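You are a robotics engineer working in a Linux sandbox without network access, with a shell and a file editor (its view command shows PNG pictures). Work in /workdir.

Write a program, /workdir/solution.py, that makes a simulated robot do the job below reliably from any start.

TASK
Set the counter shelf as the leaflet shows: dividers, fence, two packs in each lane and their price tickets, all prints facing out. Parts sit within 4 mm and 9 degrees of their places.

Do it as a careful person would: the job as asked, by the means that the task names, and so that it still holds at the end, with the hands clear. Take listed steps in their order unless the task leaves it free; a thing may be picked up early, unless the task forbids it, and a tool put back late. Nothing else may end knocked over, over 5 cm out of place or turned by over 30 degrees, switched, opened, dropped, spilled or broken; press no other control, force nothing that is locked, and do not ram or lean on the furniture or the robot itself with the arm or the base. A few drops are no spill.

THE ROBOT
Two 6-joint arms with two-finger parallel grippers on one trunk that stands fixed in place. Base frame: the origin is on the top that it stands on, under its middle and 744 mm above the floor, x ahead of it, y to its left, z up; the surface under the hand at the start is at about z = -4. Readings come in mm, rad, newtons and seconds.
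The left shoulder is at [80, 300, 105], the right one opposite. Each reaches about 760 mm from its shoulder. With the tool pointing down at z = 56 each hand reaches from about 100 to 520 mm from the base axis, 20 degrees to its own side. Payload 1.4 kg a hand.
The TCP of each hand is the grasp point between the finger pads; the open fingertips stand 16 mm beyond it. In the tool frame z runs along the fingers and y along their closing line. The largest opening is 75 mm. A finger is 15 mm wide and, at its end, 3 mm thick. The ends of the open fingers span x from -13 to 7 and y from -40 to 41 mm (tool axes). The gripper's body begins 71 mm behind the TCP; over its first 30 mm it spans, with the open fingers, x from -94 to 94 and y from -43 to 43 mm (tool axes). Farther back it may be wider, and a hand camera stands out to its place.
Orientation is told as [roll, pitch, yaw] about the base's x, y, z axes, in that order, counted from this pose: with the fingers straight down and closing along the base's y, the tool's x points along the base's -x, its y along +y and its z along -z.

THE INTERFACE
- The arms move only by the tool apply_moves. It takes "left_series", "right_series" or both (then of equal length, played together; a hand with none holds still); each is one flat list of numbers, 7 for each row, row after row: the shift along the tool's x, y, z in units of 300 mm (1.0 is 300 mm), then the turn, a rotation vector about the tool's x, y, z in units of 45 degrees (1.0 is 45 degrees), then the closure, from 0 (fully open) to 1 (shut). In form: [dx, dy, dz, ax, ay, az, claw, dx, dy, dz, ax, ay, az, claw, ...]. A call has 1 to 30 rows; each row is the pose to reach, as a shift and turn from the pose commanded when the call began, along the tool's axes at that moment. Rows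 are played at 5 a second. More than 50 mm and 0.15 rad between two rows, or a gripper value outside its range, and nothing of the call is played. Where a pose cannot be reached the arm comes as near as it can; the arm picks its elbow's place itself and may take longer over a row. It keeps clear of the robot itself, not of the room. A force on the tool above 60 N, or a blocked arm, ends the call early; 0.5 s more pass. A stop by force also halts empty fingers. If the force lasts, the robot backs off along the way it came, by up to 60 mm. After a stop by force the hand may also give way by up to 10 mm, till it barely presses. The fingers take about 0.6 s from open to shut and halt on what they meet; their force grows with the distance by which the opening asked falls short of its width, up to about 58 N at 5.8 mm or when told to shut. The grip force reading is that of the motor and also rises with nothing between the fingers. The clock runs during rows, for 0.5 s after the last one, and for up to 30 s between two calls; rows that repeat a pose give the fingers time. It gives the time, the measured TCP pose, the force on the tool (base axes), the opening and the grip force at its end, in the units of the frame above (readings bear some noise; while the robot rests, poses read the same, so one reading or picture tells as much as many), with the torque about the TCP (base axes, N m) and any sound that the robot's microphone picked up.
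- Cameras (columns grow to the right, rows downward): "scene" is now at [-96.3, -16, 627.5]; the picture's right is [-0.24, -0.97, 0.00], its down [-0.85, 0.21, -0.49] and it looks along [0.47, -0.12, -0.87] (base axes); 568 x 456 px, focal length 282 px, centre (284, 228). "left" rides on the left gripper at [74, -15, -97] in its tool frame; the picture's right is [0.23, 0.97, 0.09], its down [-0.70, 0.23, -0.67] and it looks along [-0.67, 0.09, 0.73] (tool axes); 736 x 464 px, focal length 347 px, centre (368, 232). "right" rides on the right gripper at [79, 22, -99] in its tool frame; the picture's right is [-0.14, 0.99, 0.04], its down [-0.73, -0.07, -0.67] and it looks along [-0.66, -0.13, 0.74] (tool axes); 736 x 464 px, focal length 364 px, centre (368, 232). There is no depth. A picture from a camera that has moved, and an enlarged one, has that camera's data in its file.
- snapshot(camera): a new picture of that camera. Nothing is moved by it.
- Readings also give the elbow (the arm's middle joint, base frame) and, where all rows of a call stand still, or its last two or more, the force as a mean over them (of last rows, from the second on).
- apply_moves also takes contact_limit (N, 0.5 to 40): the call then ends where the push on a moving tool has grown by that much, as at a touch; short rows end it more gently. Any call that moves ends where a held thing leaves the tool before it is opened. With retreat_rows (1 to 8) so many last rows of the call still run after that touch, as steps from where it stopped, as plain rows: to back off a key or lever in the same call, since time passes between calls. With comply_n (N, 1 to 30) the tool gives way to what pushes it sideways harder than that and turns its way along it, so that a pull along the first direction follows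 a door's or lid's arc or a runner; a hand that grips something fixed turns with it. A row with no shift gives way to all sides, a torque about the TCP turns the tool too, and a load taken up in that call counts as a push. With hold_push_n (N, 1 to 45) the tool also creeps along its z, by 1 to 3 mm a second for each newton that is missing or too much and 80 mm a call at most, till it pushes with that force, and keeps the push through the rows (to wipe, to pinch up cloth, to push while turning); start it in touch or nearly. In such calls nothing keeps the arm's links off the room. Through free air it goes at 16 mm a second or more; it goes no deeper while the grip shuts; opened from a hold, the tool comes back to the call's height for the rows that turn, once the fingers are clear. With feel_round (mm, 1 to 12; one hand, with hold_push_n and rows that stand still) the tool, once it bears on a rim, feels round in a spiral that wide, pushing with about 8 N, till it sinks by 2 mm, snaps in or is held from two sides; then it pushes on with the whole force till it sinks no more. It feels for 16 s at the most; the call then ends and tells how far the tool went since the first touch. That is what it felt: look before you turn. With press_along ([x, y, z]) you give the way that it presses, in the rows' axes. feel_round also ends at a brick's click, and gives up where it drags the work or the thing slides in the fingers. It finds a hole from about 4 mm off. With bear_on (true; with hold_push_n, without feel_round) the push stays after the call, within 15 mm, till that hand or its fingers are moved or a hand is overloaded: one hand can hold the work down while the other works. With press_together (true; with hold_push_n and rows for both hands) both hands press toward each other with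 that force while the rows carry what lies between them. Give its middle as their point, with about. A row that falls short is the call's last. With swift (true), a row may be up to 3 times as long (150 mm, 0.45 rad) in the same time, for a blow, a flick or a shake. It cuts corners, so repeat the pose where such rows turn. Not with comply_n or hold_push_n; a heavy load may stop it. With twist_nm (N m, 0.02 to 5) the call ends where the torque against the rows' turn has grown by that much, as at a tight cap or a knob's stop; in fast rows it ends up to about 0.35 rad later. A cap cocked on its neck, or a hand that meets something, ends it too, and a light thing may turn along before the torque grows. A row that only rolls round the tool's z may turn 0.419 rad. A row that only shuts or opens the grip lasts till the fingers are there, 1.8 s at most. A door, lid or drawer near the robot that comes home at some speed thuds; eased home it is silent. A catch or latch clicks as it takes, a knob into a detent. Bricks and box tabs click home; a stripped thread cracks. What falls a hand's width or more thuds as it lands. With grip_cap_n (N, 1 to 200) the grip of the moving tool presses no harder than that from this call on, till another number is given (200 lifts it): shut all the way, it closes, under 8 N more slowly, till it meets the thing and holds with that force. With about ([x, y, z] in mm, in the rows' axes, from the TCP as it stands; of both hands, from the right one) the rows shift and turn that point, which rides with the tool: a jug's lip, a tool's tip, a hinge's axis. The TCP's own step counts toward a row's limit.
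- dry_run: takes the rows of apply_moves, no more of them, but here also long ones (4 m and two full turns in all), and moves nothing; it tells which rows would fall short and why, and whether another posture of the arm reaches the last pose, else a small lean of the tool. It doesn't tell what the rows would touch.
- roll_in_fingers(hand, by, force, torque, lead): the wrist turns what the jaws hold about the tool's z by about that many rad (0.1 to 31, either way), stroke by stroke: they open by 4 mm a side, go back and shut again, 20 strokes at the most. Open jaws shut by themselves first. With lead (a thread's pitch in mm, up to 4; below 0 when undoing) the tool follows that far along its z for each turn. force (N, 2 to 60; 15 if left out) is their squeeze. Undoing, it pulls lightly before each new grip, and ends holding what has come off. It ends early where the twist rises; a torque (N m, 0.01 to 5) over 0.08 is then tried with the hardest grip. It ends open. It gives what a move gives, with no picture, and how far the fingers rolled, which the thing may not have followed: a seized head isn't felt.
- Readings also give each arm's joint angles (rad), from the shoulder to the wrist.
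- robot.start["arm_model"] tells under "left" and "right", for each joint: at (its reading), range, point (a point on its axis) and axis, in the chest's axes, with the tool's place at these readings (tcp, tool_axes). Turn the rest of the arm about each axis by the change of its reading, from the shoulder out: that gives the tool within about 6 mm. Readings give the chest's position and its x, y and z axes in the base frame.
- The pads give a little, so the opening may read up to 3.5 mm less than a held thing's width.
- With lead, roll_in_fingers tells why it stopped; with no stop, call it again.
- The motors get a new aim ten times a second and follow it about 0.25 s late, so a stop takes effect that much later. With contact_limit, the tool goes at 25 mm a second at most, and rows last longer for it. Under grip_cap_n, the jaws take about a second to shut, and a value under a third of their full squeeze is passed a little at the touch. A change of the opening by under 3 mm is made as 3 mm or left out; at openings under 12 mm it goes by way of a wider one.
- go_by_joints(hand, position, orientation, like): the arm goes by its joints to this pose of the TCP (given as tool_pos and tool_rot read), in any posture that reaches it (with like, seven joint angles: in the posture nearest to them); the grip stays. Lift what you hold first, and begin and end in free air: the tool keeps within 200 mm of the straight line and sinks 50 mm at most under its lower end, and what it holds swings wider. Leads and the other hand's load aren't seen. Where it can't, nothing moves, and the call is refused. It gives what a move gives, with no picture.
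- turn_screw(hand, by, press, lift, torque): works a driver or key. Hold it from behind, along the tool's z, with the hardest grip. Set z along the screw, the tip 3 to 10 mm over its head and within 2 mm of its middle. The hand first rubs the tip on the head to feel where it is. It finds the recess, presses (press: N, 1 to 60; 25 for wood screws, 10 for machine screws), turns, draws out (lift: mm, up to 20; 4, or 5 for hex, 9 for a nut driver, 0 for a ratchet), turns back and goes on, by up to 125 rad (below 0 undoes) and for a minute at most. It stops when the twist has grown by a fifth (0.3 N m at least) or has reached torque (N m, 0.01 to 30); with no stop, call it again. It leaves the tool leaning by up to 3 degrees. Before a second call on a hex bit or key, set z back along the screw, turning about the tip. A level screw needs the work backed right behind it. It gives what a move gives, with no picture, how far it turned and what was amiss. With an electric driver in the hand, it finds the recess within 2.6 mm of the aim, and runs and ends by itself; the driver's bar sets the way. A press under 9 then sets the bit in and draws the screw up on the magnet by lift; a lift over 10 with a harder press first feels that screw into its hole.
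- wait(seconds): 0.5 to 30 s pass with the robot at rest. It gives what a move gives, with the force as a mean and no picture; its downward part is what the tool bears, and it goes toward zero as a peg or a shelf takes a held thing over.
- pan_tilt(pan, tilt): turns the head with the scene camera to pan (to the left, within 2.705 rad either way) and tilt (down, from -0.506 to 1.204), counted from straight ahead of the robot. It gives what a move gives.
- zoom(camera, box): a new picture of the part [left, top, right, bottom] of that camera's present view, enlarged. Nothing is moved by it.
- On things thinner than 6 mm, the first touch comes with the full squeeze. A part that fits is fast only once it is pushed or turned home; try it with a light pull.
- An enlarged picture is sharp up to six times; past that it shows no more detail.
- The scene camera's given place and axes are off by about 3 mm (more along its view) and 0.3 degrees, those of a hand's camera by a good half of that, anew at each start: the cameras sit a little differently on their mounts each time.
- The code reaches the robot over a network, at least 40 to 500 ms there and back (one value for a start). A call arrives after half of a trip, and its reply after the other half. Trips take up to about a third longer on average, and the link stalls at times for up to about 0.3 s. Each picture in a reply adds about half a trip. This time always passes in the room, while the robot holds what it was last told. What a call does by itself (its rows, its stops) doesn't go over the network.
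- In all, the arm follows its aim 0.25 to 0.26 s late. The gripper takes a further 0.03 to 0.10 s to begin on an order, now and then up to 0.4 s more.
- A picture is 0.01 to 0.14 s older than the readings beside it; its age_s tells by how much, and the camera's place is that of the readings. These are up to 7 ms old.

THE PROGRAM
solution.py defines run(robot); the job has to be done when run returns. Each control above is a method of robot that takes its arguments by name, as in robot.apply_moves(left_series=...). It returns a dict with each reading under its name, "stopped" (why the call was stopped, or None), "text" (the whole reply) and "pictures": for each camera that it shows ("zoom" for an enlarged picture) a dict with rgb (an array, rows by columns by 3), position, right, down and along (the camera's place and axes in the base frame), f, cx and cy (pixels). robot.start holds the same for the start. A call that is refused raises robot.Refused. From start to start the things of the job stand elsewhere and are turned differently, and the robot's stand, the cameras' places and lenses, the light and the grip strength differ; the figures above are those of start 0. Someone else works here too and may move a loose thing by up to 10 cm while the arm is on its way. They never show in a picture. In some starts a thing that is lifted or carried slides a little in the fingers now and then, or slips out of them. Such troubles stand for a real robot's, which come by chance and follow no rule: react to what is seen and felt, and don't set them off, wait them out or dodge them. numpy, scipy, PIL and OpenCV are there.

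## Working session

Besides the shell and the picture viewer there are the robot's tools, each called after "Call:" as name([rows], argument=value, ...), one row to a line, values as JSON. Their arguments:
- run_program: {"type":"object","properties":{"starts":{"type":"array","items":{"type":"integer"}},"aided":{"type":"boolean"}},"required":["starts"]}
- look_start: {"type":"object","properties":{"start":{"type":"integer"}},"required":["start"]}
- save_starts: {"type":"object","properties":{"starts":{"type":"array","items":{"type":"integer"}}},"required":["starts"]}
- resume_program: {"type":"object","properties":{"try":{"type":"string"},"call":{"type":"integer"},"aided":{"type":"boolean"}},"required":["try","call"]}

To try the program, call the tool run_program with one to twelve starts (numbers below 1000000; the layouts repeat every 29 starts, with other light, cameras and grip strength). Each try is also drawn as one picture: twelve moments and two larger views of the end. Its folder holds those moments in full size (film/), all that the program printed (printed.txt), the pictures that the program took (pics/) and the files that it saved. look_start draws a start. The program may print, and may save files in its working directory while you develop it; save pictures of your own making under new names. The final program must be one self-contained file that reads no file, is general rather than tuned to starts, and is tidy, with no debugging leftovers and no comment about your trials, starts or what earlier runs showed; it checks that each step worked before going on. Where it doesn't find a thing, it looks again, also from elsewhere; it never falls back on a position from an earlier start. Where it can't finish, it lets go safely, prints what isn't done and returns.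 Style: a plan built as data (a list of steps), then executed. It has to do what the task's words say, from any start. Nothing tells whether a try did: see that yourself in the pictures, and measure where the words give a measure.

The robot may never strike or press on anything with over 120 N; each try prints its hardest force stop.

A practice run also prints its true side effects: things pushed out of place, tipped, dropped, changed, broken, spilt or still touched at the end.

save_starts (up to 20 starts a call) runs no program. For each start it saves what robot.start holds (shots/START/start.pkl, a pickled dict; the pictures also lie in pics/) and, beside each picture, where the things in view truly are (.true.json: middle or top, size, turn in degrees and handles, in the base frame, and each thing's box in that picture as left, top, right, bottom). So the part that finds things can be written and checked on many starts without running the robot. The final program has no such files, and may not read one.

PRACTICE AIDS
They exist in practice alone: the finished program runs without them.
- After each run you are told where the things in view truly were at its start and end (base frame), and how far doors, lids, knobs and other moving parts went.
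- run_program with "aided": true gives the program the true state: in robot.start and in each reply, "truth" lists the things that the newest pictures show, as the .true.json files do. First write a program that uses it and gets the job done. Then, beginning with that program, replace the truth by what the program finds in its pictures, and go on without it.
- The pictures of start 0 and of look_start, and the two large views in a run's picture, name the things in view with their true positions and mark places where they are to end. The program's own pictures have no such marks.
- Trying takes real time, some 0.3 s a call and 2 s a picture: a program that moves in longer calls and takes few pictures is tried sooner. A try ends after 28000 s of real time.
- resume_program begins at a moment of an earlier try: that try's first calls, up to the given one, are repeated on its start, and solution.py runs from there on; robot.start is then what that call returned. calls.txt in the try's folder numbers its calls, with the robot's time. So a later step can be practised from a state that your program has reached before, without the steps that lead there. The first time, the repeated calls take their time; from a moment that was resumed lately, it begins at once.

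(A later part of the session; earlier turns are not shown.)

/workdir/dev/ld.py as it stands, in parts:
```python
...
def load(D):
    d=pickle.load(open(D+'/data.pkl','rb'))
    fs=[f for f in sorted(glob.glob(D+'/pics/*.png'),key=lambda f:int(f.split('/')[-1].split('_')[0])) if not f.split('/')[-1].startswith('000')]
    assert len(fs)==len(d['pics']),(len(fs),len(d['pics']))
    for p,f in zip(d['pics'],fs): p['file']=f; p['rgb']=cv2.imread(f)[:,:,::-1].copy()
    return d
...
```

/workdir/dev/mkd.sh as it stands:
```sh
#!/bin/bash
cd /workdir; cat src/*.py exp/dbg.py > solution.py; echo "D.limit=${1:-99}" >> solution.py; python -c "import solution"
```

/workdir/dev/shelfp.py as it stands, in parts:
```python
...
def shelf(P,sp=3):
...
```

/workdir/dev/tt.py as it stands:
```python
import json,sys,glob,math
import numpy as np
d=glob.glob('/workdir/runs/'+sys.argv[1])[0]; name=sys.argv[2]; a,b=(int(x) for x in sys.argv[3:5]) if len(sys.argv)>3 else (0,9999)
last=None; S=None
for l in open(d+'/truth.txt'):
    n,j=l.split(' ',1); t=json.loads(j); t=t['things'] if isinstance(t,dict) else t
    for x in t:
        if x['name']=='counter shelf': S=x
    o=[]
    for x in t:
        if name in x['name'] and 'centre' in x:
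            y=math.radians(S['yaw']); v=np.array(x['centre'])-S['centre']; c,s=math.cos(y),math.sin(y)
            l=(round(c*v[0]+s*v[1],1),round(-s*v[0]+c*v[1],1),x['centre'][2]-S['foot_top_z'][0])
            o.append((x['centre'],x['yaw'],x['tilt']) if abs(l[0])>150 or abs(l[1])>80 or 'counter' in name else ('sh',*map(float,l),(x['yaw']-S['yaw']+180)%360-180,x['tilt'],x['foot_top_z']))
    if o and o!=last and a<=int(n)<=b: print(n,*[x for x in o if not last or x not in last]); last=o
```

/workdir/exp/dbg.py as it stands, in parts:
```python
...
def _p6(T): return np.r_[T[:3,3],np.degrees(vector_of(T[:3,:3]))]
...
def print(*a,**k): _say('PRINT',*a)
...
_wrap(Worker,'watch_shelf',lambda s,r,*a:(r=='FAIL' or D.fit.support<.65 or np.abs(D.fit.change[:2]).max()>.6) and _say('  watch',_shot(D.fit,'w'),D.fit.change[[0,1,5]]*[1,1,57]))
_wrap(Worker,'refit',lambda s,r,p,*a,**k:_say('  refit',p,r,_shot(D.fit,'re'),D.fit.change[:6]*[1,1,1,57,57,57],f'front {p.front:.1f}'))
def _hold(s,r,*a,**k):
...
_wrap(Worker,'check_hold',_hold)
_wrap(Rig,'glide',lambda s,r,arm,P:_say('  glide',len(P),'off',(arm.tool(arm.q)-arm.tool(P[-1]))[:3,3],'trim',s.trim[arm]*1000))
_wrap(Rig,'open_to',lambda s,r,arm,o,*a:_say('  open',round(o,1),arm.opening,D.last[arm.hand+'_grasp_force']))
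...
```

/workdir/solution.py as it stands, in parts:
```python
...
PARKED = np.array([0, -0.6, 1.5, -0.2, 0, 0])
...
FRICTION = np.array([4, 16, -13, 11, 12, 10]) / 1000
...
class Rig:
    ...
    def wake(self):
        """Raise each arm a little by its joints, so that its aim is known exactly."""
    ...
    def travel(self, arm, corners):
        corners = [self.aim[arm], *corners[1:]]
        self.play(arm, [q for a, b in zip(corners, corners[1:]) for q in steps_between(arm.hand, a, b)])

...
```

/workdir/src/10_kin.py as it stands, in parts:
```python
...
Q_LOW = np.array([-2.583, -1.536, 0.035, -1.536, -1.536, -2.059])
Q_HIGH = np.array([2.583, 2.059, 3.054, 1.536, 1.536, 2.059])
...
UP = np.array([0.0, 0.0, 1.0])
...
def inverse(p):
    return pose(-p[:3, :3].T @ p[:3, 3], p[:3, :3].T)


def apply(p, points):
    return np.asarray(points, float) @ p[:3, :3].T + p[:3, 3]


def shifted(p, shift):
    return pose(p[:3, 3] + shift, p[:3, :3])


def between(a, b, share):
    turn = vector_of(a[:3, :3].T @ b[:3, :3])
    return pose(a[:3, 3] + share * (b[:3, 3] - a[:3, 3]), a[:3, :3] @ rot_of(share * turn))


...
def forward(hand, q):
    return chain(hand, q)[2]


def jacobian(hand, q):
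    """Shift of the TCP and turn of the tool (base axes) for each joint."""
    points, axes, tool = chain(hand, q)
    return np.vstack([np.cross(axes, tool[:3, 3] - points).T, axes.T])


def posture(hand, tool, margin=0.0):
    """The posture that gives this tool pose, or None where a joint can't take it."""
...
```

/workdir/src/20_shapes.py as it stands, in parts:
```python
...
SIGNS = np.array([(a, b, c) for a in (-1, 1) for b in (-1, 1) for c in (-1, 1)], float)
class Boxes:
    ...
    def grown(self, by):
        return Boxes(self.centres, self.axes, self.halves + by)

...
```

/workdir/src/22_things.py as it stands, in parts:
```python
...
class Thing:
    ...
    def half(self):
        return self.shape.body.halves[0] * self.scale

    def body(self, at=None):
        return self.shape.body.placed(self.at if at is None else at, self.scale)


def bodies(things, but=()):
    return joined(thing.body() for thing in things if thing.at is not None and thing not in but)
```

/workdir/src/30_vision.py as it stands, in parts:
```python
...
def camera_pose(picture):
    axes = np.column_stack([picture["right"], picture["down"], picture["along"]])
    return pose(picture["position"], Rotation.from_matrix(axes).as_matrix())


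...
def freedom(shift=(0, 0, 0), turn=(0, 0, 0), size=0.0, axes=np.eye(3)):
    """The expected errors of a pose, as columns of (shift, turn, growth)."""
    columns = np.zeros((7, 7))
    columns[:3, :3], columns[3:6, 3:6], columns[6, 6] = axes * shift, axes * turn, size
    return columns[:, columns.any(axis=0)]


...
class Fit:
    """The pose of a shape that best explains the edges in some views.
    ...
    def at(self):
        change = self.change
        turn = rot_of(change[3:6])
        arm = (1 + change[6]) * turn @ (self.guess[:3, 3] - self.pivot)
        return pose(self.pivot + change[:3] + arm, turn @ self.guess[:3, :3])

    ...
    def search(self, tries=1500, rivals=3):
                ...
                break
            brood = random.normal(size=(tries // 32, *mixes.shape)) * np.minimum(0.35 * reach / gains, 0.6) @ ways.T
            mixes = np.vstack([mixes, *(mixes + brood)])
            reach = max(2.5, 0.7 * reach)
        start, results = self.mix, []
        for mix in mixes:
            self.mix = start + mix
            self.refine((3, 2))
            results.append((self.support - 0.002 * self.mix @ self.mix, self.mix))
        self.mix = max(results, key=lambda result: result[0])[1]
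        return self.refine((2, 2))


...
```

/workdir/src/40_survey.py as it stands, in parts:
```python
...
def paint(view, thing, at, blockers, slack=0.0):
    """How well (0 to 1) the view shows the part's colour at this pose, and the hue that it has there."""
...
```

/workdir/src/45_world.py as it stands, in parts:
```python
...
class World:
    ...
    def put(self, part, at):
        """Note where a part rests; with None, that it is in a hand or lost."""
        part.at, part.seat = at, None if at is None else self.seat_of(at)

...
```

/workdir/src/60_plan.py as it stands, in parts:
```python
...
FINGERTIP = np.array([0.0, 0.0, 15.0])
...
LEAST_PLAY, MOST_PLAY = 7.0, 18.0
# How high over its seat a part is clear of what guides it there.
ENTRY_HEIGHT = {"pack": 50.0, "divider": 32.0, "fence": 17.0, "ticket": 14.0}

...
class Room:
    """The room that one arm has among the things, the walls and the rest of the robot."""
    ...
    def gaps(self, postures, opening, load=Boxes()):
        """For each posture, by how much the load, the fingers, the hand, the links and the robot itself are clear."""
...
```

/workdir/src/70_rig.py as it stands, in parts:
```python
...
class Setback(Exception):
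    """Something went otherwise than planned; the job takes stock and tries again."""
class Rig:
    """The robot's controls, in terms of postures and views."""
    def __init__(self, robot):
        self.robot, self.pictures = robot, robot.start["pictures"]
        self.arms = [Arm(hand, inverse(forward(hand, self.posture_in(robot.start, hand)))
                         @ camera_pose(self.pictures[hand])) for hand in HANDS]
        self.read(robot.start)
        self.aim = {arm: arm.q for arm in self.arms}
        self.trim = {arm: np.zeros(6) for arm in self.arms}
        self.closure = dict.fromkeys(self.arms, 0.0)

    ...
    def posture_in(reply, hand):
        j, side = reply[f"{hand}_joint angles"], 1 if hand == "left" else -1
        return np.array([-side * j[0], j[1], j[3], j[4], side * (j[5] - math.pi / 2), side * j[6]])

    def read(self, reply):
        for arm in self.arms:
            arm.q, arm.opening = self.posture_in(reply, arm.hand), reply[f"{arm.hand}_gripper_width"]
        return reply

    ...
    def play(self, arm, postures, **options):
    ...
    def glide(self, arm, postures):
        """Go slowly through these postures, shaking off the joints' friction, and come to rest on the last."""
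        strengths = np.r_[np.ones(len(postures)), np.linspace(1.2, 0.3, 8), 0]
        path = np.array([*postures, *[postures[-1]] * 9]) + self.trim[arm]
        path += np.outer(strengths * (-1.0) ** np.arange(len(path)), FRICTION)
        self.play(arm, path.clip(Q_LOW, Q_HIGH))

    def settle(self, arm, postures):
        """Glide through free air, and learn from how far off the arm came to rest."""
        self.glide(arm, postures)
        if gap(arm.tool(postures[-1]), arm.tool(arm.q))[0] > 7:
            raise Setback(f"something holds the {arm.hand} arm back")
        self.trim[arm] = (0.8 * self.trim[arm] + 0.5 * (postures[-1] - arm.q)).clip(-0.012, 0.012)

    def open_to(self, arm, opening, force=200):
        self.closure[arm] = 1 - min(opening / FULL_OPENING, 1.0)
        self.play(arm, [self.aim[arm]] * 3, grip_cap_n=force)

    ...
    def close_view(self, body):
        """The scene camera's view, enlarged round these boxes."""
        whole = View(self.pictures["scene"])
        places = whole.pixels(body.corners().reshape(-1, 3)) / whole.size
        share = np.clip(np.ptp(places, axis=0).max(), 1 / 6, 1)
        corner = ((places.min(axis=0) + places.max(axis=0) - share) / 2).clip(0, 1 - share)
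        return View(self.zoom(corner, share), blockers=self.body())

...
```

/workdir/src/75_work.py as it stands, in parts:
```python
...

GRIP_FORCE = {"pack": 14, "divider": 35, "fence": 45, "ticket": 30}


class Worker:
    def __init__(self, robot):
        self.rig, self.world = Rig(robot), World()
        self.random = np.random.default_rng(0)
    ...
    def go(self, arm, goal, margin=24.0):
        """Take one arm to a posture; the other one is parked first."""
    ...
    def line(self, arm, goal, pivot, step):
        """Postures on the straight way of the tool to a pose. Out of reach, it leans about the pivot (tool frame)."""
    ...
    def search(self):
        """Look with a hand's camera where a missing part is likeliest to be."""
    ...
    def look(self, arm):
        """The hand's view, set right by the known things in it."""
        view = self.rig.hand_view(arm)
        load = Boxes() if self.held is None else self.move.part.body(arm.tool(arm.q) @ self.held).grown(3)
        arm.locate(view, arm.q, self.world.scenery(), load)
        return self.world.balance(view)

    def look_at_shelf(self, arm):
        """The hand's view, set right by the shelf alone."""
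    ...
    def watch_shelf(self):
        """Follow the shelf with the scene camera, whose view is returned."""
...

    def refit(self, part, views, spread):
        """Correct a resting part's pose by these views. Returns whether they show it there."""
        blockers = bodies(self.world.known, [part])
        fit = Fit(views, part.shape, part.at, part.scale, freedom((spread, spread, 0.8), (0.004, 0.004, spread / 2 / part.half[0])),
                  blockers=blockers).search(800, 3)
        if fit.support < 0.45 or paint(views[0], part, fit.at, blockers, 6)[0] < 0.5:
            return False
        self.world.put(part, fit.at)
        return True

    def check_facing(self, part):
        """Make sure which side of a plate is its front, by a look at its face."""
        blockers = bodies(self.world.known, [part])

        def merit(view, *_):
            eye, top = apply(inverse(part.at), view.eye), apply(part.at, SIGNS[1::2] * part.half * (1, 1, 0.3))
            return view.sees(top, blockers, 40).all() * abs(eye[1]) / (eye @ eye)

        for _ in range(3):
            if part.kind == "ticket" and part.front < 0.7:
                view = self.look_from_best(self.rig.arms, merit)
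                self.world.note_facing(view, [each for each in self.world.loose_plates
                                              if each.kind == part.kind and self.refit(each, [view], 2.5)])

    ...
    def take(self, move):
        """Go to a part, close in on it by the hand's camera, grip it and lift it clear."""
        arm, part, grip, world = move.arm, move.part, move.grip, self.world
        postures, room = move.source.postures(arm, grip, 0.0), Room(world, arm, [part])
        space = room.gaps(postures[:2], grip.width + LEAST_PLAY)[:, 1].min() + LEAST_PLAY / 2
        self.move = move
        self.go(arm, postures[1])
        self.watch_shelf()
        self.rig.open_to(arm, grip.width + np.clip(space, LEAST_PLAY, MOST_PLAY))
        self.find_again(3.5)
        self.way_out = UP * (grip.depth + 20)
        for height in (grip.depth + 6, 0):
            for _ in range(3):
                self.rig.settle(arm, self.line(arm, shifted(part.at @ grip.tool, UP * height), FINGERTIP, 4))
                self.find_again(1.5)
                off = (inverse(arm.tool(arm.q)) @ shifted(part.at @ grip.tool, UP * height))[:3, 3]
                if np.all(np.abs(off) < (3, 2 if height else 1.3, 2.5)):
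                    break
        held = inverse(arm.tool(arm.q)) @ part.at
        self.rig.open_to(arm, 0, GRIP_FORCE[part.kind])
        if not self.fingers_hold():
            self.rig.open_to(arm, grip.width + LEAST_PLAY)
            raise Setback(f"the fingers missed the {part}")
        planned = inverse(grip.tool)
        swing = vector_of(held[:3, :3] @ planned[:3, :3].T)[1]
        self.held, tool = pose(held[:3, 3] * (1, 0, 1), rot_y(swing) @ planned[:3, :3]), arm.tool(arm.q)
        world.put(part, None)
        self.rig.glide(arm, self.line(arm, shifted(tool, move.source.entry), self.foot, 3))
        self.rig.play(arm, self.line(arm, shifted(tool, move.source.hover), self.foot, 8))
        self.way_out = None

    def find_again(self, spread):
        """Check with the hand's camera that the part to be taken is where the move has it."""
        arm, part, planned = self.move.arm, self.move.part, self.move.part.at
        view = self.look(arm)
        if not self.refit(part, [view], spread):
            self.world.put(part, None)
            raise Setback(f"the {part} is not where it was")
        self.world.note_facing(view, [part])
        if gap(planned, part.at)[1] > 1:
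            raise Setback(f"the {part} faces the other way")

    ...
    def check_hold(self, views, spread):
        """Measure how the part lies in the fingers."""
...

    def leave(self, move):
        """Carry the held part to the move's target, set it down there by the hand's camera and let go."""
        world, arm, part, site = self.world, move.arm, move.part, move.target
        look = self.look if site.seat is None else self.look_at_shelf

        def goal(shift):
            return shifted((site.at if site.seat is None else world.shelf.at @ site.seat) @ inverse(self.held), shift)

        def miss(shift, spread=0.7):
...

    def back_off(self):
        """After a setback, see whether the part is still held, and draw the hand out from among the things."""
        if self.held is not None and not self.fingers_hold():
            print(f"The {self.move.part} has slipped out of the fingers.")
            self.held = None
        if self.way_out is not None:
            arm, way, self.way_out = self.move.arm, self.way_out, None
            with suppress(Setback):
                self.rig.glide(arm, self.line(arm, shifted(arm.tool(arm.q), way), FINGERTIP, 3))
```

```bash
cd /workdir
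cat > dev/ed.py <<'E'
import glob
def F(f): return glob.glob(f'/workdir/src/{f}*')[0] if f[0].isdigit() else '/workdir/'+f
def sub(f,a,b,c=1):
    f=F(f); s=open(f).read(); assert a in s,(f,a); open(f,'w').write(s.replace(a,b,c))
def span(f,a,b,new):
    """replace from a up to (not including) b; b=None: to the end"""
    f=F(f); s=open(f).read(); i=s.index(a); j=len(s) if b is None else s.index(b,i+1); open(f,'w').write(s[:i]+new+s[j:])
E
PYTHONPATH=dev python - <<'E'
from ed import *
sub('70',"self.trim = {arm: np.zeros(6) for arm in self.arms}","self.trim = {arm: UP for arm in self.arms}  # the shift that makes up for the arm's sag")
sub('70',"""        path = np.array([*postures, *[postures[-1]] * 9]) + self.trim[arm]
""","""        path = np.array([*postures, *[postures[-1]] * 9])
        path += np.linalg.solve(jacobian(arm.hand, path[-1]), np.r_[self.trim[arm], 0, 0, 0]).clip(-0.02, 0.02)
""")
sub('70',"""        self.play(arm, path.clip(Q_LOW, Q_HIGH))
""","""        self.play(arm, path.clip(Q_LOW, Q_HIGH))
        return (arm.tool(arm.q) - arm.tool(postures[-1]))[:3, 3]
""")
sub('70','''shaking off the joints' friction, and come to rest on the last."""''','''shaking off the joints' friction. Returns how far off the last it rests."""''')
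span('70',"        self.glide(arm, postures)\n","    def open_to",'''        off = self.glide(arm, postures)
        if np.linalg.norm(off) > 8:
            raise Setback(f"something holds the {arm.hand} arm back")
        self.trim[arm] = (self.trim[arm] - 0.3 * off.clip(-1.5, 1.5)).clip(-3, 3)

''')
sub('30',"self.support - 0.002 * self.mix @ self.mix","self.support - (0.002 + 0.3 / max(self.seen, 12)) * self.mix @ self.mix")
sub('60','ENTRY_HEIGHT = {"pack": 50.0, "divider": 32.0, "fence": 17.0, "ticket": 14.0}','ENTRY_HEIGHT = {"pack": 53.0, "divider": 35.0, "fence": 21.0, "ticket": 16.0}')
sub('75','''"ticket": 30}
''','''"ticket": 30}
# From this height on a part is so far in its slot that it slides home when it is let go.
SLIDES_HOME = {"pack": 2.5, "divider": 7.0, "fence": 7.5, "ticket": 4.5}
# Where to aim, along and across a part, at each try to set it down.
AIMS = ((0, 0, 0), (0, 0, 0), (0, 1.2, 0), (0, -1.2, 0), (1.8, 0, 0), (-1.8, 0, 0))
''')
span('75',"    def refit(","    def check_facing",'''    def refit(self, part, views, spread, rise=0.8):
        """Correct a resting part's pose by these views. Returns whether they show it there."""
        blockers, length = bodies(self.world.known, [part]), 2 * part.half[0]
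        loose = freedom((spread, spread, rise), (rise / 150, rise / max(length, 150), spread / length), 0, part.at[:3, :3])
        fit = Fit(views, part.shape, part.at, part.scale, loose, blockers=blockers).search(800, 3)
        if fit.support < 0.45 or paint(views[0], part, fit.at, blockers, 6)[0] < 0.5:
            return False
        self.world.put(part, fit.at)
        return True

''')
sub('75','''        postures, room = move.source.postures(arm, grip, 0.0), Room(world, arm, [part])
        space = room.gaps(postures[:2], grip.width + LEAST_PLAY)[:, 1].min() + LEAST_PLAY / 2
        self.move = move
        self.go(arm, postures[1])
        self.watch_shelf()
        self.rig.open_to(arm, grip.width + np.clip(space, LEAST_PLAY, MOST_PLAY))
''','''        self.move = move
        self.go(arm, self.postures(move.source)[1])
        self.watch_shelf()
        self.open_at(move.source)
''')
sub('75',"            self.rig.open_to(arm, grip.width + LEAST_PLAY)\n","            self.open_at(move.source)\n")
sub('75','''    def find_again(''','''    def postures(self, site):
        postures = site.postures(self.move.arm, self.move.grip, 0.0)
        if postures is None:
            raise Setback(f"the {self.move.arm.hand} arm can't reach")
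        return postures

    def open_at(self, site):
        """Open the fingers as far as the room at this site allows."""
        arm, width = self.move.arm, self.move.grip.width
        space = Room(self.world, arm, [self.move.part]).gaps(self.postures(site)[:2], width + LEAST_PLAY)[:, 1].min()
        self.rig.open_to(arm, width + np.clip(space + LEAST_PLAY / 2, LEAST_PLAY, MOST_PLAY))

    def find_again(''')
span('75',"    def leave(","    def back_off",'''    def views_at(self, site):
        """The hand's view and the scene camera's view of a site."""
        if site.seat is None:
            return [self.look(self.move.arm), self.rig.close_view(self.move.part.body(site.at).grown(70))]
        scene = self.watch_shelf()
        return [self.look_at_shelf(self.move.arm), scene]

    def goal(self, shift):
        """The pose of the tool that has the held part so far from its target."""
        site = self.move.target
        return shifted((site.at if site.seat is None else self.world.shelf.at @ site.seat) @ inverse(self.held), shift)

    def miss(self, shift, spread=0.7):
        """By a fresh look, how far the corners of the held part's foot are off this goal: along, across and up."""
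        arm, site = self.move.arm, self.move.target
        self.check_hold(self.views_at(site), spread)
        corners = apply(self.held, SIGNS[::2] * self.move.part.half)
        return np.abs((apply(arm.tool(arm.q), corners) - apply(self.goal(shift), corners)) @ site.at[:3, :3]).max(axis=0)

    def lower(self, aside):
        """Line the held part up over its target and lower it till it bears. Returns whether it is down."""
        arm, site = self.move.arm, self.move.target
        for _ in range(4):
            self.rig.settle(arm, self.line(arm, self.goal(site.entry + aside), self.foot, 4))
            if np.all(self.miss(site.entry + aside) < ((3, 3, 4) if site.seat is None else (1.3, 1.0, 3))):
                break
        self.way_out = site.entry
        for height in np.linspace(site.entry[2], -1.5, 2 + int(site.entry[2] / 10))[1:]:
            if self.rig.glide(arm, self.line(arm, self.goal(height * UP + aside), self.foot, 2.5))[2] > 6:
                break
        return self.miss(0 * UP)[2] < SLIDES_HOME["pack" if site.seat is None else self.move.part.kind]

    def leave(self, move):
        """Carry the held part to the move's target, set it down there and let go."""
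        world, arm, part, site = self.world, move.arm, move.part, move.target
        self.move = move
        self.go(arm, self.postures(site)[3])
        self.miss(site.hover, 2.0)
        if not any(self.lower(site.at[:3, :3] @ aim) for aim in AIMS):
            raise Setback(f"the {part} doesn't go into its place")
        tool = arm.tool(arm.q)
        self.open_at(site)
        world.put(part, between(tool, self.goal(0 * UP), 0.5) @ self.held)
        self.held = self.way_out = None
        self.rig.glide(arm, self.line(arm, shifted(tool, UP * (move.grip.depth + 20)), FINGERTIP, 3))
        if not self.refit(part, self.views_at(site), 1.5, 2.0):
            world.put(part, None)
            raise Setback(f"the {part} didn't stay where it was put")

''')
sub('exp/dbg.py',"'trim',s.trim[arm]*1000","'trim',s.trim[arm]")
sub('exp/dbg.py',"f'front {p.front:.1f}'","f'front {p.front:.1f}',p.seat is not None and _p6(p.seat)")
E
dev/mkd.sh
```

```text
(no output)
```

Call:
run_program(starts=[16,9], aided=true)

```text
start 16: the program ran to its end; ended at 253 s after 163 calls; force stops 0; side effects: none; picture: runs/022_start16/film.png
truly, at the start (base frame, mm): counter shelf middle [373.0, 41.0, 59.0], turned -71.0 degrees; shelf divider middle [330.0, 353.0, 27.0], turned -102.0 degrees; shelf divider middle [334.0, 324.0, 27.0], turned -111.0 degrees; shelf divider middle [300.0, 299.0, 27.0], turned -111.0 degrees; front fence middle [234.0, 75.0, 21.0], turned -102.0 degrees; tape pack middle [183.0, 117.0, 36.0], turned -103.0 degrees; tape pack middle [248.0, -285.0, 36.0], turned -173.0 degrees; red price ticket middle [194.0, -144.0, 21.0], turned -102.0 degrees; crayon box middle [353.0, -272.0, 44.0], turned 49.0 degrees; crayon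 box middle [237.0, 396.0, 44.0], turned 72.0 degrees; yellow price ticket middle [197.0, -228.0, 21.0], turned -87.0 degrees; chalk box middle [447.0, 289.0, 40.0], turned 168.0 degrees; chalk box middle [296.0, -165.0, 40.0], turned 60.0 degrees; blue price ticket middle [225.0, -142.0, 21.0], turned -85.0 degrees; glue stick pack middle [423.0, 408.0, 42.0], turned 95.0 degrees; glue stick pack middle [419.0, -383.0, 42.0], turned -60.0 degrees
truly, at the end (base frame, mm): counter shelf middle [373.0, 41.0, 59.0], turned -71.0 degrees; shelf divider middle [393.0, 48.0, 36.0], turned -71.0 degrees; shelf divider middle [413.0, -11.0, 36.0], turned -71.0 degrees; shelf divider middle [371.0, 108.0, 36.0], turned -71.0 degrees; front fence middle [348.0, 33.0, 31.0], turned -71.0 degrees; tape pack middle [183.0, 117.0, 36.0], turned -103.0 degrees; tape pack middle [248.0, -285.0, 36.0], turned -173.0 degrees; red price ticket middle [194.0, -144.0, 21.0], turned -102.0 degrees; crayon box middle [353.0, -272.0, 44.0], turned 49.0 degrees; yellow price ticket middle [197.0, -228.0, 21.0], turned -87.0 degrees; chalk box middle [296.0, -165.0, 40.0], turned 60.0 degrees; blue price ticket middle [225.0, -142.0, 21.0], turned -85.0 degrees; orange price ticket middle [168.0, -220.0, 21.0], turned -105.0 degrees
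cpu 22 calls 159
judge 4 ['red pack ([-38.7, -195.4, -14.0], -32.0, 0)', 'blue pack ([138.0, -180.4, -14.0], 131.0, 0)', 'orange pack ([320.9, -135.1, -14.0], 11.0, 0)', 'yellow pack ([-348.3, -53.5, -13.5], 143.0, 0)', 'red pack ([-38.7, -155.4, -14.0], -32.0, 0)']

start 9: the program ran to its end; ended at 583 s after 301 calls; force stops 0; side effects: lane chalk is still touched; picture: runs/022_start9/film.png
truly, at the start (base frame, mm): counter shelf middle [335.0, -23.0, 62.0], turned -95.0 degrees; shelf divider middle [276.0, 288.0, 27.0], turned -90.0 degrees; shelf divider middle [265.0, 246.0, 27.0], turned -96.0 degrees; shelf divider middle [266.0, 223.0, 27.0], turned -92.0 degrees; front fence middle [222.0, 10.0, 21.0], turned -92.0 degrees; tape pack middle [157.0, 104.0, 37.0], turned -153.0 degrees; tape pack middle [437.0, -260.0, 37.0], turned 141.0 degrees; red price ticket middle [228.0, -291.0, 21.0], turned -82.0 degrees; crayon box middle [493.0, 145.0, 45.0], turned -103.0 degrees; crayon box middle [330.0, -345.0, 45.0], turned -101.0 degrees; yellow price ticket middle [276.0, -225.0, 21.0], turned -92.0 degrees; chalk box middle [370.0, 405.0, 41.0], turned -169.0 degrees; chalk box middle [308.0, 348.0, 41.0], turned 25.0 degrees; blue price ticket middle [239.0, -206.0, 21.0], turned -104.0 degrees; glue stick pack middle [472.0, -67.0, 43.0], turned -81.0 degrees; glue stick pack middle [143.0, -28.0, 43.0], turned -178.0 degrees
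truly, at the end (base frame, mm): counter shelf middle [336.0, -23.0, 62.0], turned -95.0 degrees; shelf divider middle [359.0, -25.0, 37.0], turned -95.0 degrees; shelf divider middle [351.0, -93.0, 37.0], turned -95.0 degrees; shelf divider middle [365.0, 43.0, 37.0], turned -96.0 degrees; front fence middle [307.0, -20.0, 31.0], turned -95.0 degrees; tape pack middle [390.0, 75.0, 53.0], turned -96.0 degrees; tape pack middle [437.0, -260.0, 37.0], turned 141.0 degrees; crayon box middle [493.0, 145.0, 45.0], turned -103.0 degrees; yellow price ticket middle [276.0, -225.0, 21.0], turned -92.0 degrees; chalk box middle [331.0, 298.0, 677.0], turned -90.0 degrees; blue price ticket middle [239.0, -206.0, 21.0], turned -104.0 degrees; glue stick pack middle [472.0, -67.0, 43.0], turned -81.0 degrees; glue stick pack middle [143.0, -28.0, 43.0], turned -178.0 degrees
cpu 33 calls 297
judge 5 ['blue pack ([-401.4, -104.1, -15.6], 120.0, 0)', 'orange pack ([-70.9, 95.5, -15.6], 14.0, 0)', 'yellow pack ([-146.8, 97.9, -15.6], -8.0, 0)', 'red pack ([0.5, 44.7, 0.9], -1.0, 0)', 'blue pack ([-401.4, -60.7, -15.6], 120.0, 0)']
```

```bash
cd /workdir; cat > dev/lg.sh <<'E'
#!/bin/bash
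# lg.sh run c0 c1 [pattern]
awk -v a=$2 -v b=$3 '{n=substr($2,2)+0} n>=a&&n<=b' /workdir/runs/$1/log.txt | grep -E "${4:-.}" | sed -E 's/ +/ /g; s/\[ /[/g' | cut -c1-170
E
chmod +x dev/lg.sh; for s in 16 9; do dev/lg.sh 022_start$s 0 999 "STEP|MOVE|PRINT|STOP|SOUND|JUDGE.*True"; done
```

```text
 13 c24 MOVE divider ('left', 'shelf', 0.7, [304.0, 298.0], [378.0, 106.0], 'z', [-0.59, -0.0, -0.81], 'y', [-0.0, -1.0, -0.0])
 47 c35 MOVE divider ('left', 'shelf', 0.7, [304.0, 298.0], [378.0, 106.0], 'z', [-0.59, -0.0, -0.81], 'y', [-0.0, -1.0, -0.0])
 100 c66 STEP divider None True
 100 c67 MOVE divider ('left', 'shelf', 1.4, [334.0, 353.0], [398.0, 46.0], 'z', [-0.41, -0.0, -0.91], 'y', [-0.0, -1.0, -0.0])
 149 c95 STEP divider None True
 149 c96 MOVE divider ('left', 'shelf', 2.2, [338.0, 324.0], [419.0, -14.0], 'z', [-0.41, -0.0, -0.91], 'y', [-0.0, -1.0, -0.0])
 201 c127 STEP divider None True
 201 c128 MOVE fence ('left', 'shelf', 1.2, [239.0, 73.0], [354.0, 31.0], 'z', [0.0, 0.0, -1.0], 'y', [0.0, 1.0, 0.0])
 241 c155 MOVE fence None
 241 c155 PRINT Setback: no way is found to bring the fence to its place.
 241 c156 MOVE fence None
 241 c156 PRINT Setback: no way is found to bring the fence to its place.
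 241 c157 MOVE fence None
 241 c157 PRINT Setback: no way is found to bring the fence to its place.
 241 c157 STEP fence None False
 250 c162 JUDGE divider (array([-0.7, -0.6, 0.5]), 0.0, 0) True
 250 c162 JUDGE divider (array([-0.1, 0.7, 0.5]), 0.0, 0) True
 250 c162 JUDGE divider (array([-1.1, 0.4, 0.5]), 0.0, 0) True
 250 c162 JUDGE fence (array([-0.6, 0.4, 1. ]), 0.0, 0) True
 14 c24 MOVE divider ('left', 'shelf', 1.4, [263.0, 229.0], [360.0, 49.0], 'z', [0.59, 0.0, -0.81], 'y', [0.0, 1.0, 0.0])
 62 c35 MOVE divider ('left', 'shelf', 0.9, [263.0, 229.0], [360.0, 49.0], 'z', [0.59, 0.0, -0.81], 'y', [0.0, 1.0, 0.0])
 139 c76 STEP divider None True
 139 c77 MOVE divider ('left', 'shelf', 3.1, [272.0, 294.0], [354.0, -19.0], 'z', [0.59, 0.0, -0.81], 'y', [0.0, 1.0, 0.0])
 201 c108 STEP divider None True
 201 c109 MOVE divider ('left', 'shelf', 3.6, [261.0, 252.0], [348.0, -87.0], 'z', [-0.59, -0.0, -0.81], 'y', [-0.0, -1.0, -0.0])
 275 c148 STEP divider None True
 275 c149 MOVE fence ('left', 'shelf', 0.7, [219.0, 16.0], [304.0, -14.0], 'z', [0.0, 0.0, -1.0], 'y', [0.0, 1.0, 0.0])
 340 c185 STEP fence None True
 340 c186 MOVE red pack ('right', 'shelf', 2.1, [154.0, 109.0], [385.0, 81.0], 'z', [0.0, 0.41, -0.91], 'y', [-1.0, -0.0, -0.0])
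 379 c198 MOVE red pack ('right', 'shelf', 2.1, [154.0, 109.0], [385.0, 81.0], 'z', [0.0, 0.41, -0.91], 'y', [-1.0, -0.0, -0.0])
 386 c202 PRINT Setback: the red pack faces the other way.
 386 c203 MOVE red pack ('left', 'shelf', 2.1, [154.0, 110.0], [385.0, 81.0], 'z', [0.0, 0.41, -0.91], 'y', [-1.0, -0.0, -0.0])
 470 c243 STEP pack red True
 470 c244 MOVE blue pack ('left', 'shelf', 1.1, [367.0, 412.0], [373.0, -55.0], 'z', [0.0, 0.41, -0.91], 'y', [-1.0, -0.0, -0.0])
 519 c266 PRINT Setback: something holds the left arm back.
 519 c267 MOVE blue pack ('left', 'shelf', 1.1, None, [373.0, -55.0], 'z', [0.0, 0.41, -0.91], 'y', [-1.0, -0.0, -0.0])
 557 c289 PRINT Setback: something holds the left arm back.
 564 c291 MOVE blue pack ('left', 'shelf', 1.1, None, [373.0, -55.0], 'z', [0.0, 0.41, -0.91], 'y', [-1.0, -0.0, -0.0])
 571 c295 PRINT Setback: something holds the left arm back.
 571 c295 STEP pack blue False
 578 c300 JUDGE divider (array([0.3, 1. , 0.9]), -1.0, 0) True
 578 c300 JUDGE divider (array([-0. , 0.9, 0.9]), 0.0, 0) True
 578 c300 JUDGE divider (array([-0.1, -1.1, 0.9]), 0.0, 0) True
 578 c300 JUDGE fence (array([-0.5, -0.3, 0.9]), 0.0, 0) True
 578 c300 JUDGE red pack (array([0.5, 1.4, 0.9]), -1.0, 0) True
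```

```bash
cd /workdir && dev/lg.sh 022_start16 143 155 "hold|glide|refit|open"; python dev/tt.py '022*16' fence 143 160;  dev/lg.sh 022_start9 200 295 "hold|glide|refit|open|PRINT|watch"; python dev/tt.py '022*9' chalk 255 295 | grep sh
```

```text
 224 c143 hold #54 s0.88/190 [0.8 0.3 1.4 -0.2 -0.1 0.1] foot-target [1.9 -15.4 25.8 0.2 -0.7 -1. ] F [-4.9, 5.5, -2.2]
 227 c144 glide 5 off [0.3 -1.8 -0.9] trim [0.6 -0.4 -0.4]
 227 c146 hold #56 s0.91/191 [0.7 0.2 1.3 -0.3 -0.1 0.2] foot-target [0.5 0.5 17.3 0. -0.1 -0. ] F [-1.1, -0.5, 0.1]
 231 c147 glide 4 off [-0.1 1.4 -3. ] trim [0.5 0.1 -0.1]
 234 c148 glide 4 off [0.1 -0.8 2.1] trim [0.5 0.1 -0.1]
 234 c150 hold #58 s0.84/119 [0.6 0.3 1.4 -0.3 -0.1 0.2] foot-target [0.2 -0. 1.4 -0.3 0. 0. ] F [1.3, -0.4, 1.3]
 236 c151 open 10.5 10.7 0.0
 241 c152 glide 13 off [-0.2 0.6 -3.5] trim [0.5 0.1 -0.1]
 241 c154 refit fence True #60 s0.88/152 [0.4 0.1 -7.1 -0. 0.4 0.1] front 1.4 [0.1 -26.5 23.5 -0.5 0.1 0.1]
143 ('sh', 0.5, -41.4, 55.0, -1.0, 1, [37.0, 72.0])
144 ('sh', -0.6, -26.2, 46.0, 0.0, 0, [30.0, 62.0])
147 ('sh', -1.8, -26.9, 36.0, 0.0, 1, [20.0, 52.0])
148 ('sh', -0.6, -26.2, 31.0, 0.0, 1, [15.0, 46.0])
151 ('sh', -0.6, -26.2, 31.0, 0.0, 0, [15.0, 46.0])
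 386 c201 open 69.9 69.8 0.0
 386 c202 refit red pack True #86 s0.97/155 [-0.1 0. -0. 0. 0.3 0.1] front 0.0 False
 386 c202 PRINT Setback: the red pack faces the other way.
 402 c207 open 69.9 69.4 0.1
 402 c208 refit red pack True #88 s0.93/119 [0.4 -0.5 -0.4 -0.2 -0.2 -0.1] front 3.0 False
 406 c209 glide 5 off [0.7 0.2 0.9] trim [0.5 -0.7 1.5]
 406 c210 refit red pack True #89 s0.93/148 [0. -0.1 -0. -0.1 -0. -0. ] front 5.8 False
 411 c211 glide 6 off [0.7 0.1 0.5] trim [0.3 -0.7 1.2]
 411 c212 refit red pack True #90 s0.94/155 [0.1 -0.1 -0. -0. -0.1 0.2] front 9.0 False
 414 c213 open 0 51.5 13.7
 418 c214 glide 6 off [-0.3 1.1 -1.1] trim [0.1 -0.8 1.1]
 423 c219 hold #92 s0.73/193 [1.2 0.7 -0.6 -0.1 -0.4 -0.2] foot-target [-15.9 -21.1 77.1 0.3 -0.4 -0.5] F [-3.8, 3.2, -4.0]
 428 c220 glide 10 off [-2.6 2. -2. ] trim [0.1 -0.8 1.1]
 428 c222 hold #94 s0.74/177 [1.2 0.7 -0.6 -0.1 -0.4 -0.2] foot-target [-3.8 -2.2 51.5 -0.8 0.2 0.3] F [-0.3, 0.5, -1.0]
 432 c223 glide 1 off [-1. -0.7 -1.6] trim [0.5 -1.2 1.5]
 432 c225 hold #96 s0.75/181 [1.1 0.7 -0.7 -0.1 -0.4 -0.3] foot-target [0.4 -2. 51.4 -0.6 -0. 0. ] F [1.2, -1.1, -0.2]
 437 c226 glide 1 off [-0.5 0.7 -1.2] trim [0.8 -1. 2. ]
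 437 c228 hold #98 s0.78/186 [1.2 0.7 -0.7 -0.2 -0.4 -0.3] foot-target [-0.3 -1.7 51.5 -0.5 0.3 -0.1] F [1.3, -0.1, 0.3]
 441 c229 glide 1 off [-0.5 -0.2 -0.3] trim [1. -1.2 2.3]
 441 c231 hold #100 s0.72/182 [1.1 0.7 -0.6 -0.2 -0.4 -0.3] foot-target [0.2 -0.7 53.2 -0.3 0.2 -0. ] F [-2.1, 1.9, -2.1]
 445 c232 glide 4 off [0.5 0.1 0.2] trim [1.1 -1.2 2.4]
 449 c233 glide 4 off [-0.9 0.1 -1.5] trim [1.1 -1.2 2.4]
 452 c234 glide 4 off [-0.5 -0.3 -1.7] trim [1.1 -1.2 2.4]
 456 c235 glide 3 off [-0.4 0.8 -0.9] trim [1.1 -1.2 2.4]
 459 c236 glide 4 off [0.7 0.9 -0.8] trim [1.1 -1.2 2.4]
 463 c237 glide 4 off [0.5 -0.4 2.8] trim [1.1 -1.2 2.4]
 463 c239 hold #102 s0.77/161 [0.8 0.4 -0.3 -0.2 -0.6 -0.2] foot-target [-0.2 2.1 1.1 0. 0.1 -0.3] F [-3.2, 1.2, -0.1]
 465 c240 open 58.9 59.3 0.0
 470 c241 glide 13 off [0.5 0.6 0.7] trim [1.1 -1.2 2.4]
 470 c243 refit red pack True #104 s0.82/207 [0.2 -0.1 0.6 0.2 -0.2 -0.2] front 12.9 [-102.4 44.9 55.2 0.2 0.2 -0.4]
 480 c247 open 69.9 70.6 0.0
 480 c248 refit blue pack True #106 s0.94/129 [-0.1 -0.1 0.1 -0.2 0.1 -0.5] front 0.4 False
 485 c249 glide 5 off [1.1 -1.2 2.3] trim [1.1 -1.2 2.4]
 485 c250 refit blue pack True #107 s0.94/137 [-0. -0. 0. -0.1 0. -0. ] front 2.5 False
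 490 c251 glide 8 off [1.4 -0.7 1.8] trim [0.8 -0.8 2. ]
 490 c252 refit blue pack True #108 s0.91/161 [-0.1 0.1 0. -0.1 -0. -0. ] front 5.0 False
 493 c253 open 0 52.3 15.8
 497 c254 glide 6 off [-0.2 0.3 -1.6] trim [0.4 -0.6 1.5]
 506 c259 hold #110 s0.85/162 [0.4 0.1 0.6 0.1 1. -0.1] foot-target [-0.1 -16.3 61.7 -1.2 -0.7 0. ] F [-2.7, 5.1, -1.9]
 510 c260 glide 5 off [-1.1 0.6 -2.2] trim [0.4 -0.6 1.5]
 510 c262 hold #112 s0.75/165 [0.5 0.2 0.5 0.3 1.1 -0.2] foot-target [-0.7 -3.4 50.4 -0.9 0.6 -0.2] F [0.4, -0.7, -0.2]
 515 c263 glide 1 off [-0.5 1.1 -4.8] trim [0.7 -0.8 2. ]
 515 c265 hold #114 s0.81/164 [0.6 0.3 0.5 0.3 1.1 -0.2] foot-target [-1.9 -1.7 48.7 -0.8 0.6 -0.2] F [-0.1, 1.5, -1.7]
 519 c266 glide 2 off [-1.5 2.4 -8.8] trim [0.8 -1.1 2.4]
 519 c266 PRINT Setback: something holds the left arm back.
 521 c270 hold #117 s0.84/166 [0.7 0.3 0.5 0.4 1. -0.2] foot-target [-4.5 -10.6 48.8 -1.6 0.8 0.4] F [6.4, -8.8, 3.2]
 525 c271 glide 3 off [-1.2 2. -1.5] trim [0.8 -1.1 2.4]
 525 c273 hold #119 s0.76/175 [0.6 0.4 0.6 0.4 1.1 -0.3] foot-target [0.1 -3.1 52.4 -0.9 0.4 -0.2] F [0.2, 0.7, -0.5]
 529 c274 glide 1 off [-1.4 1.1 -6. ] trim [1.2 -1.6 2.9]
 529 c276 hold #121 s0.86/173 [0.8 0.3 0.5 0.4 1.1 -0.2] foot-target [-3.3 -3.5 45.6 -1.1 1.2 -0.2] F [0.5, -0.3, -1.0]
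 534 c277 glide 2 off [-2. 1.7 -7.2] trim [1.6 -1.9 3. ]
 534 c279 hold #123 s0.85/166 [0.8 0.3 0.5 0.5 1.1 -0.1] foot-target [-3.6 -3.5 46.3 -1.3 1.2 -0.1] F [-1.6, 0.3, -1.9]
 538 c280 glide 2 off [-1.2 1. -6.7] trim [2. -2.3 3. ]
 538 c282 hold #125 s0.82/166 [0.7 0.3 0.5 0.4 1.1 -0.1] foot-target [-2.8 -2.4 46.6 -1.3 1.1 -0.2] F [0.0, 0.8, -1.8]
 542 c283 glide 2 off [-1.8 1.3 -11.7] trim [2.4 -2.6 3. ]
 546 c284 glide 3 off [-0.8 1.5 -5.1] trim [2.4 -2.6 3. ]
 549 c285 glide 2 off [0.7 1.7 0.5] trim [2.4 -2.6 3. ]
 552 c286 glide 4 off [0.5 3. 8.1] trim [2.4 -2.6 3. ]
 552 c288 hold #127 s0.84/166 [0.9 0.4 -0. 0.2 0.2 -0. ] foot-target [-3.9 0.8 26.7 1.1 0.7 -0. ] F [-0.8, 1.1, 2.6]
 557 c289 glide 7 off [-1.4 2.1 -8.8] trim [2.4 -2.6 3. ]
 557 c289 PRINT Setback: something holds the left arm back.
 564 c290 glide 18 off [0. 0.3 -9.3] trim [2.4 -2.6 3. ]
 566 c294 hold #130 s0.91/172 [0.6 0.4 -0.4 0. 6.2 0.1] foot-target [-7.6 -20.3 49.2 -7.2 1.6 0. ] F [7.1, -8.7, 3.2]
 571 c295 glide 5 off [-0.9 1.9 -11. ] trim [2.4 -2.6 3. ]
 571 c295 PRINT Setback: something holds the left arm back.
257 ('sh', 33.8, 27.0, 120.0, -1.0, 1, [74.0, 162.0])
260 ('sh', 33.7, 39.1, 108.0, -1.0, 0, [63.0, 150.0])
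263 ('sh', 33.5, 41.1, 107.0, -1.0, 1, [61.0, 148.0])
266 ('sh', 31.6, 39.9, 102.0, -1.0, 1, [56.0, 144.0])
268 ('sh', 31.3, 32.8, 106.0, 0.0, 1, [60.0, 148.0])
269 ('sh', 30.3, 32.8, 107.0, 0.0, 1, [61.0, 149.0])
271 ('sh', 34.6, 40.2, 110.0, -1.0, 0, [65.0, 152.0])
274 ('sh', 32.6, 40.0, 103.0, -1.0, 1, [57.0, 145.0])
277 ('sh', 31.6, 39.9, 104.0, -1.0, 1, [58.0, 146.0])
280 ('sh', 32.6, 41.0, 104.0, -1.0, 1, [59.0, 146.0])
283 ('sh', 31.6, 39.9, 90.0, -1.0, 2, [44.0, 133.0])
284 ('sh', 31.6, 40.9, 87.0, -1.0, 1, [41.0, 129.0])
285 ('sh', 31.4, 42.9, 84.0, -1.0, 2, [38.0, 126.0])
286 ('sh', 31.4, 42.9, 84.0, 0.0, 2, [38.0, 127.0])
289 ('sh', 31.6, 39.9, 100.0, -1.0, 2, [54.0, 142.0])
290 ('sh', 30.9, 36.8, 144.0, 0.0, 5, [97.0, 187.0])
292 ('sh', 28.7, 27.6, 107.0, 0.0, 7, [59.0, 151.0])
293 ('sh', 27.7, 27.5, 107.0, 0.0, 7, [59.0, 151.0])
295 ('sh', 32.6, 41.0, 100.0, -1.0, 2, [54.0, 143.0])
```

```bash
cd /workdir && python - <<'E'
import json,glob,numpy as np,solution as S,pickle
np.set_printoptions(precision=3,suppress=True,linewidth=200)
st=pickle.load(open('shots/9/start.pkl','rb'))
mount=S.inverse(S.forward('left',S.Rig.posture_in(st,'left')))@S.camera_pose(st['pictures']['left'])
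fs=sorted(glob.glob('runs/022_start9/pics/*left.json'))
for f in fs[-20:]:
    d=json.load(open(f))
    T=S.camera_pose(d)@S.inverse(mount); print(f[-14:],S.posture('left',T,-.2),T[:3,3].round(1))
E
sed -n 258,295p runs/022_start9/calls.txt | grep apply | tr '\n' ';'
```

```text
/257_left.json [-0.651  0.113  1.527  1.069  0.197  0.523] [357.   87.7 175. ]
/260_left.json [-0.659  0.215  1.504  1.012  0.204  0.539] [374.9  70.8 149.6]
/263_left.json [-0.665  0.219  1.499  1.008  0.204  0.539] [375.1  67.4 149.8]
/266_left.json [-0.666  0.219  1.499  1.009  0.206  0.536] [375.1  67.9 150. ]
/269_left.json [-0.667  0.219  1.494  1.011  0.208  0.538] [375.5  67.4 151.4]
/278_left.json [-0.663  0.222  1.697  0.801  0.207  0.532] [377.3  67.6  99.7]
/283_left.json [-0.664  0.222  1.549  0.955  0.207  0.531] [377.   67.6 136.3]
/288_left.json [ 0.469  0.221  1.566  1.385 -0.39  -1.847] [369.2 429.8 124.5]
/290_left.json [ 0.468  0.232  1.613  1.356 -0.41  -1.852] [367.3 424.8 109.7]
/292_left.json [ 0.469  0.245  1.711  1.249 -0.412 -1.855] [367.6 424.6  81.2]
/300_left.json [-0.951  0.607  0.875  1.307  0.292  0.827] [343.9 -68.8 165.2]
/303_left.json [-0.938  0.652  0.848  1.294  0.309  0.803] [356.8 -70.3 154. ]
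/306_left.json [-0.935  0.652  0.857  1.285  0.312  0.802] [358.6 -69.7 152.2]
/311_left.json [-0.945  0.638  0.872  1.304  0.306  0.822] [349.6 -67.9 153. ]
/315_left.json [-0.937  0.659  0.83   1.304  0.308  0.803] [357.7 -70.6 155.6]
/318_left.json [-0.935  0.662  0.85   1.296  0.315  0.804] [358.3 -68.6 148.9]
/321_left.json [-0.935  0.669  0.835  1.307  0.312  0.807] [358.4 -68.7 149.6]
/324_left.json [-0.934  0.672  0.83   1.307  0.31   0.803] [359.  -69.5 149.8]
/330_left.json [-0.936  0.599  1.043  1.14   0.322  0.807] [359.1 -68.4 128.5]
/337_left.json [-0.943  0.642  0.864  1.316  0.302  0.816] [349.  -66.2 152.8]
260 510.4 s apply_moves;263 514.6 s apply_moves;266 518.9 s apply_moves;268 520.8 s apply_moves;271 525.3 s apply_moves;274 529.4 s apply_moves;277 533.7 s apply_moves;280 538.1 s apply_moves;283 542.4 s apply_moves;284 545.7 s apply_moves;285 548.7 s apply_moves;286 552.2 s apply_moves;289 557.4 s apply_moves;290 563.7 s apply_moves;292 566.1 s apply_moves;295 571.0 s apply_moves;
```

```bash
cd /workdir && dev/lg.sh 022_start9 120 148 "glide" | tail -9; cat > exp/e6.py <<'E'


import pickle
def run(robot):
    rig=Rig(robot); rig.wake(); rnd=np.random.default_rng(1); out=[]
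    arm=rig.arms[0]
    prof={'0':([0,0,0],1),'A':(np.linspace(1.2,.3,8),1),'B':(np.linspace(1.7,.6,8),1),'C':(np.linspace(2.2,.6,8),1),'D':(np.linspace(1.4,.5,8),np.array([1,1.6,1.3,1,1,1])),'E':(np.linspace(1.2,.3,8),np.array([1,1,-1,1,1,1]))}
    for base in ([-.3,.53,.85,1.3,.3,.8],[-.2,-.5,2,1.0,0,0]):
        base=np.array(base); rig.travel(arm,[arm.q,base])
        for name,(amp,w) in prof.items():
            for k in range(6):
                s=(-1)**k
                goal=base+s*np.array([15,25,25,20,20,20])/1000; q0=rig.aim[arm]
                path=np.r_[np.linspace(q0,goal,6)[1:],goal+np.outer(np.r_[amp*(-1.)**(np.arange(len(amp))+k//2),0],FRICTION*w)]
                rig.play(arm,path); out.append((name,base,goal,s,arm.q))
    pickle.dump(out,open('d.pkl','wb'))
    rig.travel(arm,[arm.q,PARKED])
    robot.pan_tilt(pan=2.6,tilt=-.5)
E
cat src/*.py exp/e6.py > solution.py; python -c "
import solution as S,numpy as np
for b in ([-.3,.53,.85,1.3,.3,.8],[-.2,-.5,2,1.0,0,0]): print(S.forward('left',np.array(b))[:3,3])"
```

```text
 240 c127 glide 9 off [-0.2 0.7 1.5] trim [-0.1 -0.4 0.3]
 244 c130 glide 1 off [-1.3 0.8 -3.3] trim [0. -0.6 -0.2]
 249 c133 glide 1 off [0.2 0.6 -2. ] trim [0.4 -0.9 0.3]
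 253 c136 glide 1 off [1.4 -0.2 -2.3] trim [0.3 -1. 0.7]
 257 c139 glide 3 off [0.4 0. 0.1] trim [-0.1 -1. 1.2]
 261 c140 glide 4 off [0.2 -0.1 -0.5] trim [-0.1 -1. 1.2]
 264 c141 glide 4 off [-0.6 -0.3 -0.9] trim [-0.1 -1. 1.2]
 268 c142 glide 4 off [-0.8 0.4 2.3] trim [-0.1 -1. 1.2]
 275 c146 glide 12 off [-0.4 1.4 -4.4] trim [-0.1 -1. 1.2]
[508.00140331 181.29587639 207.68128903]
[297.29337415 251.8982517  195.04782514]
```

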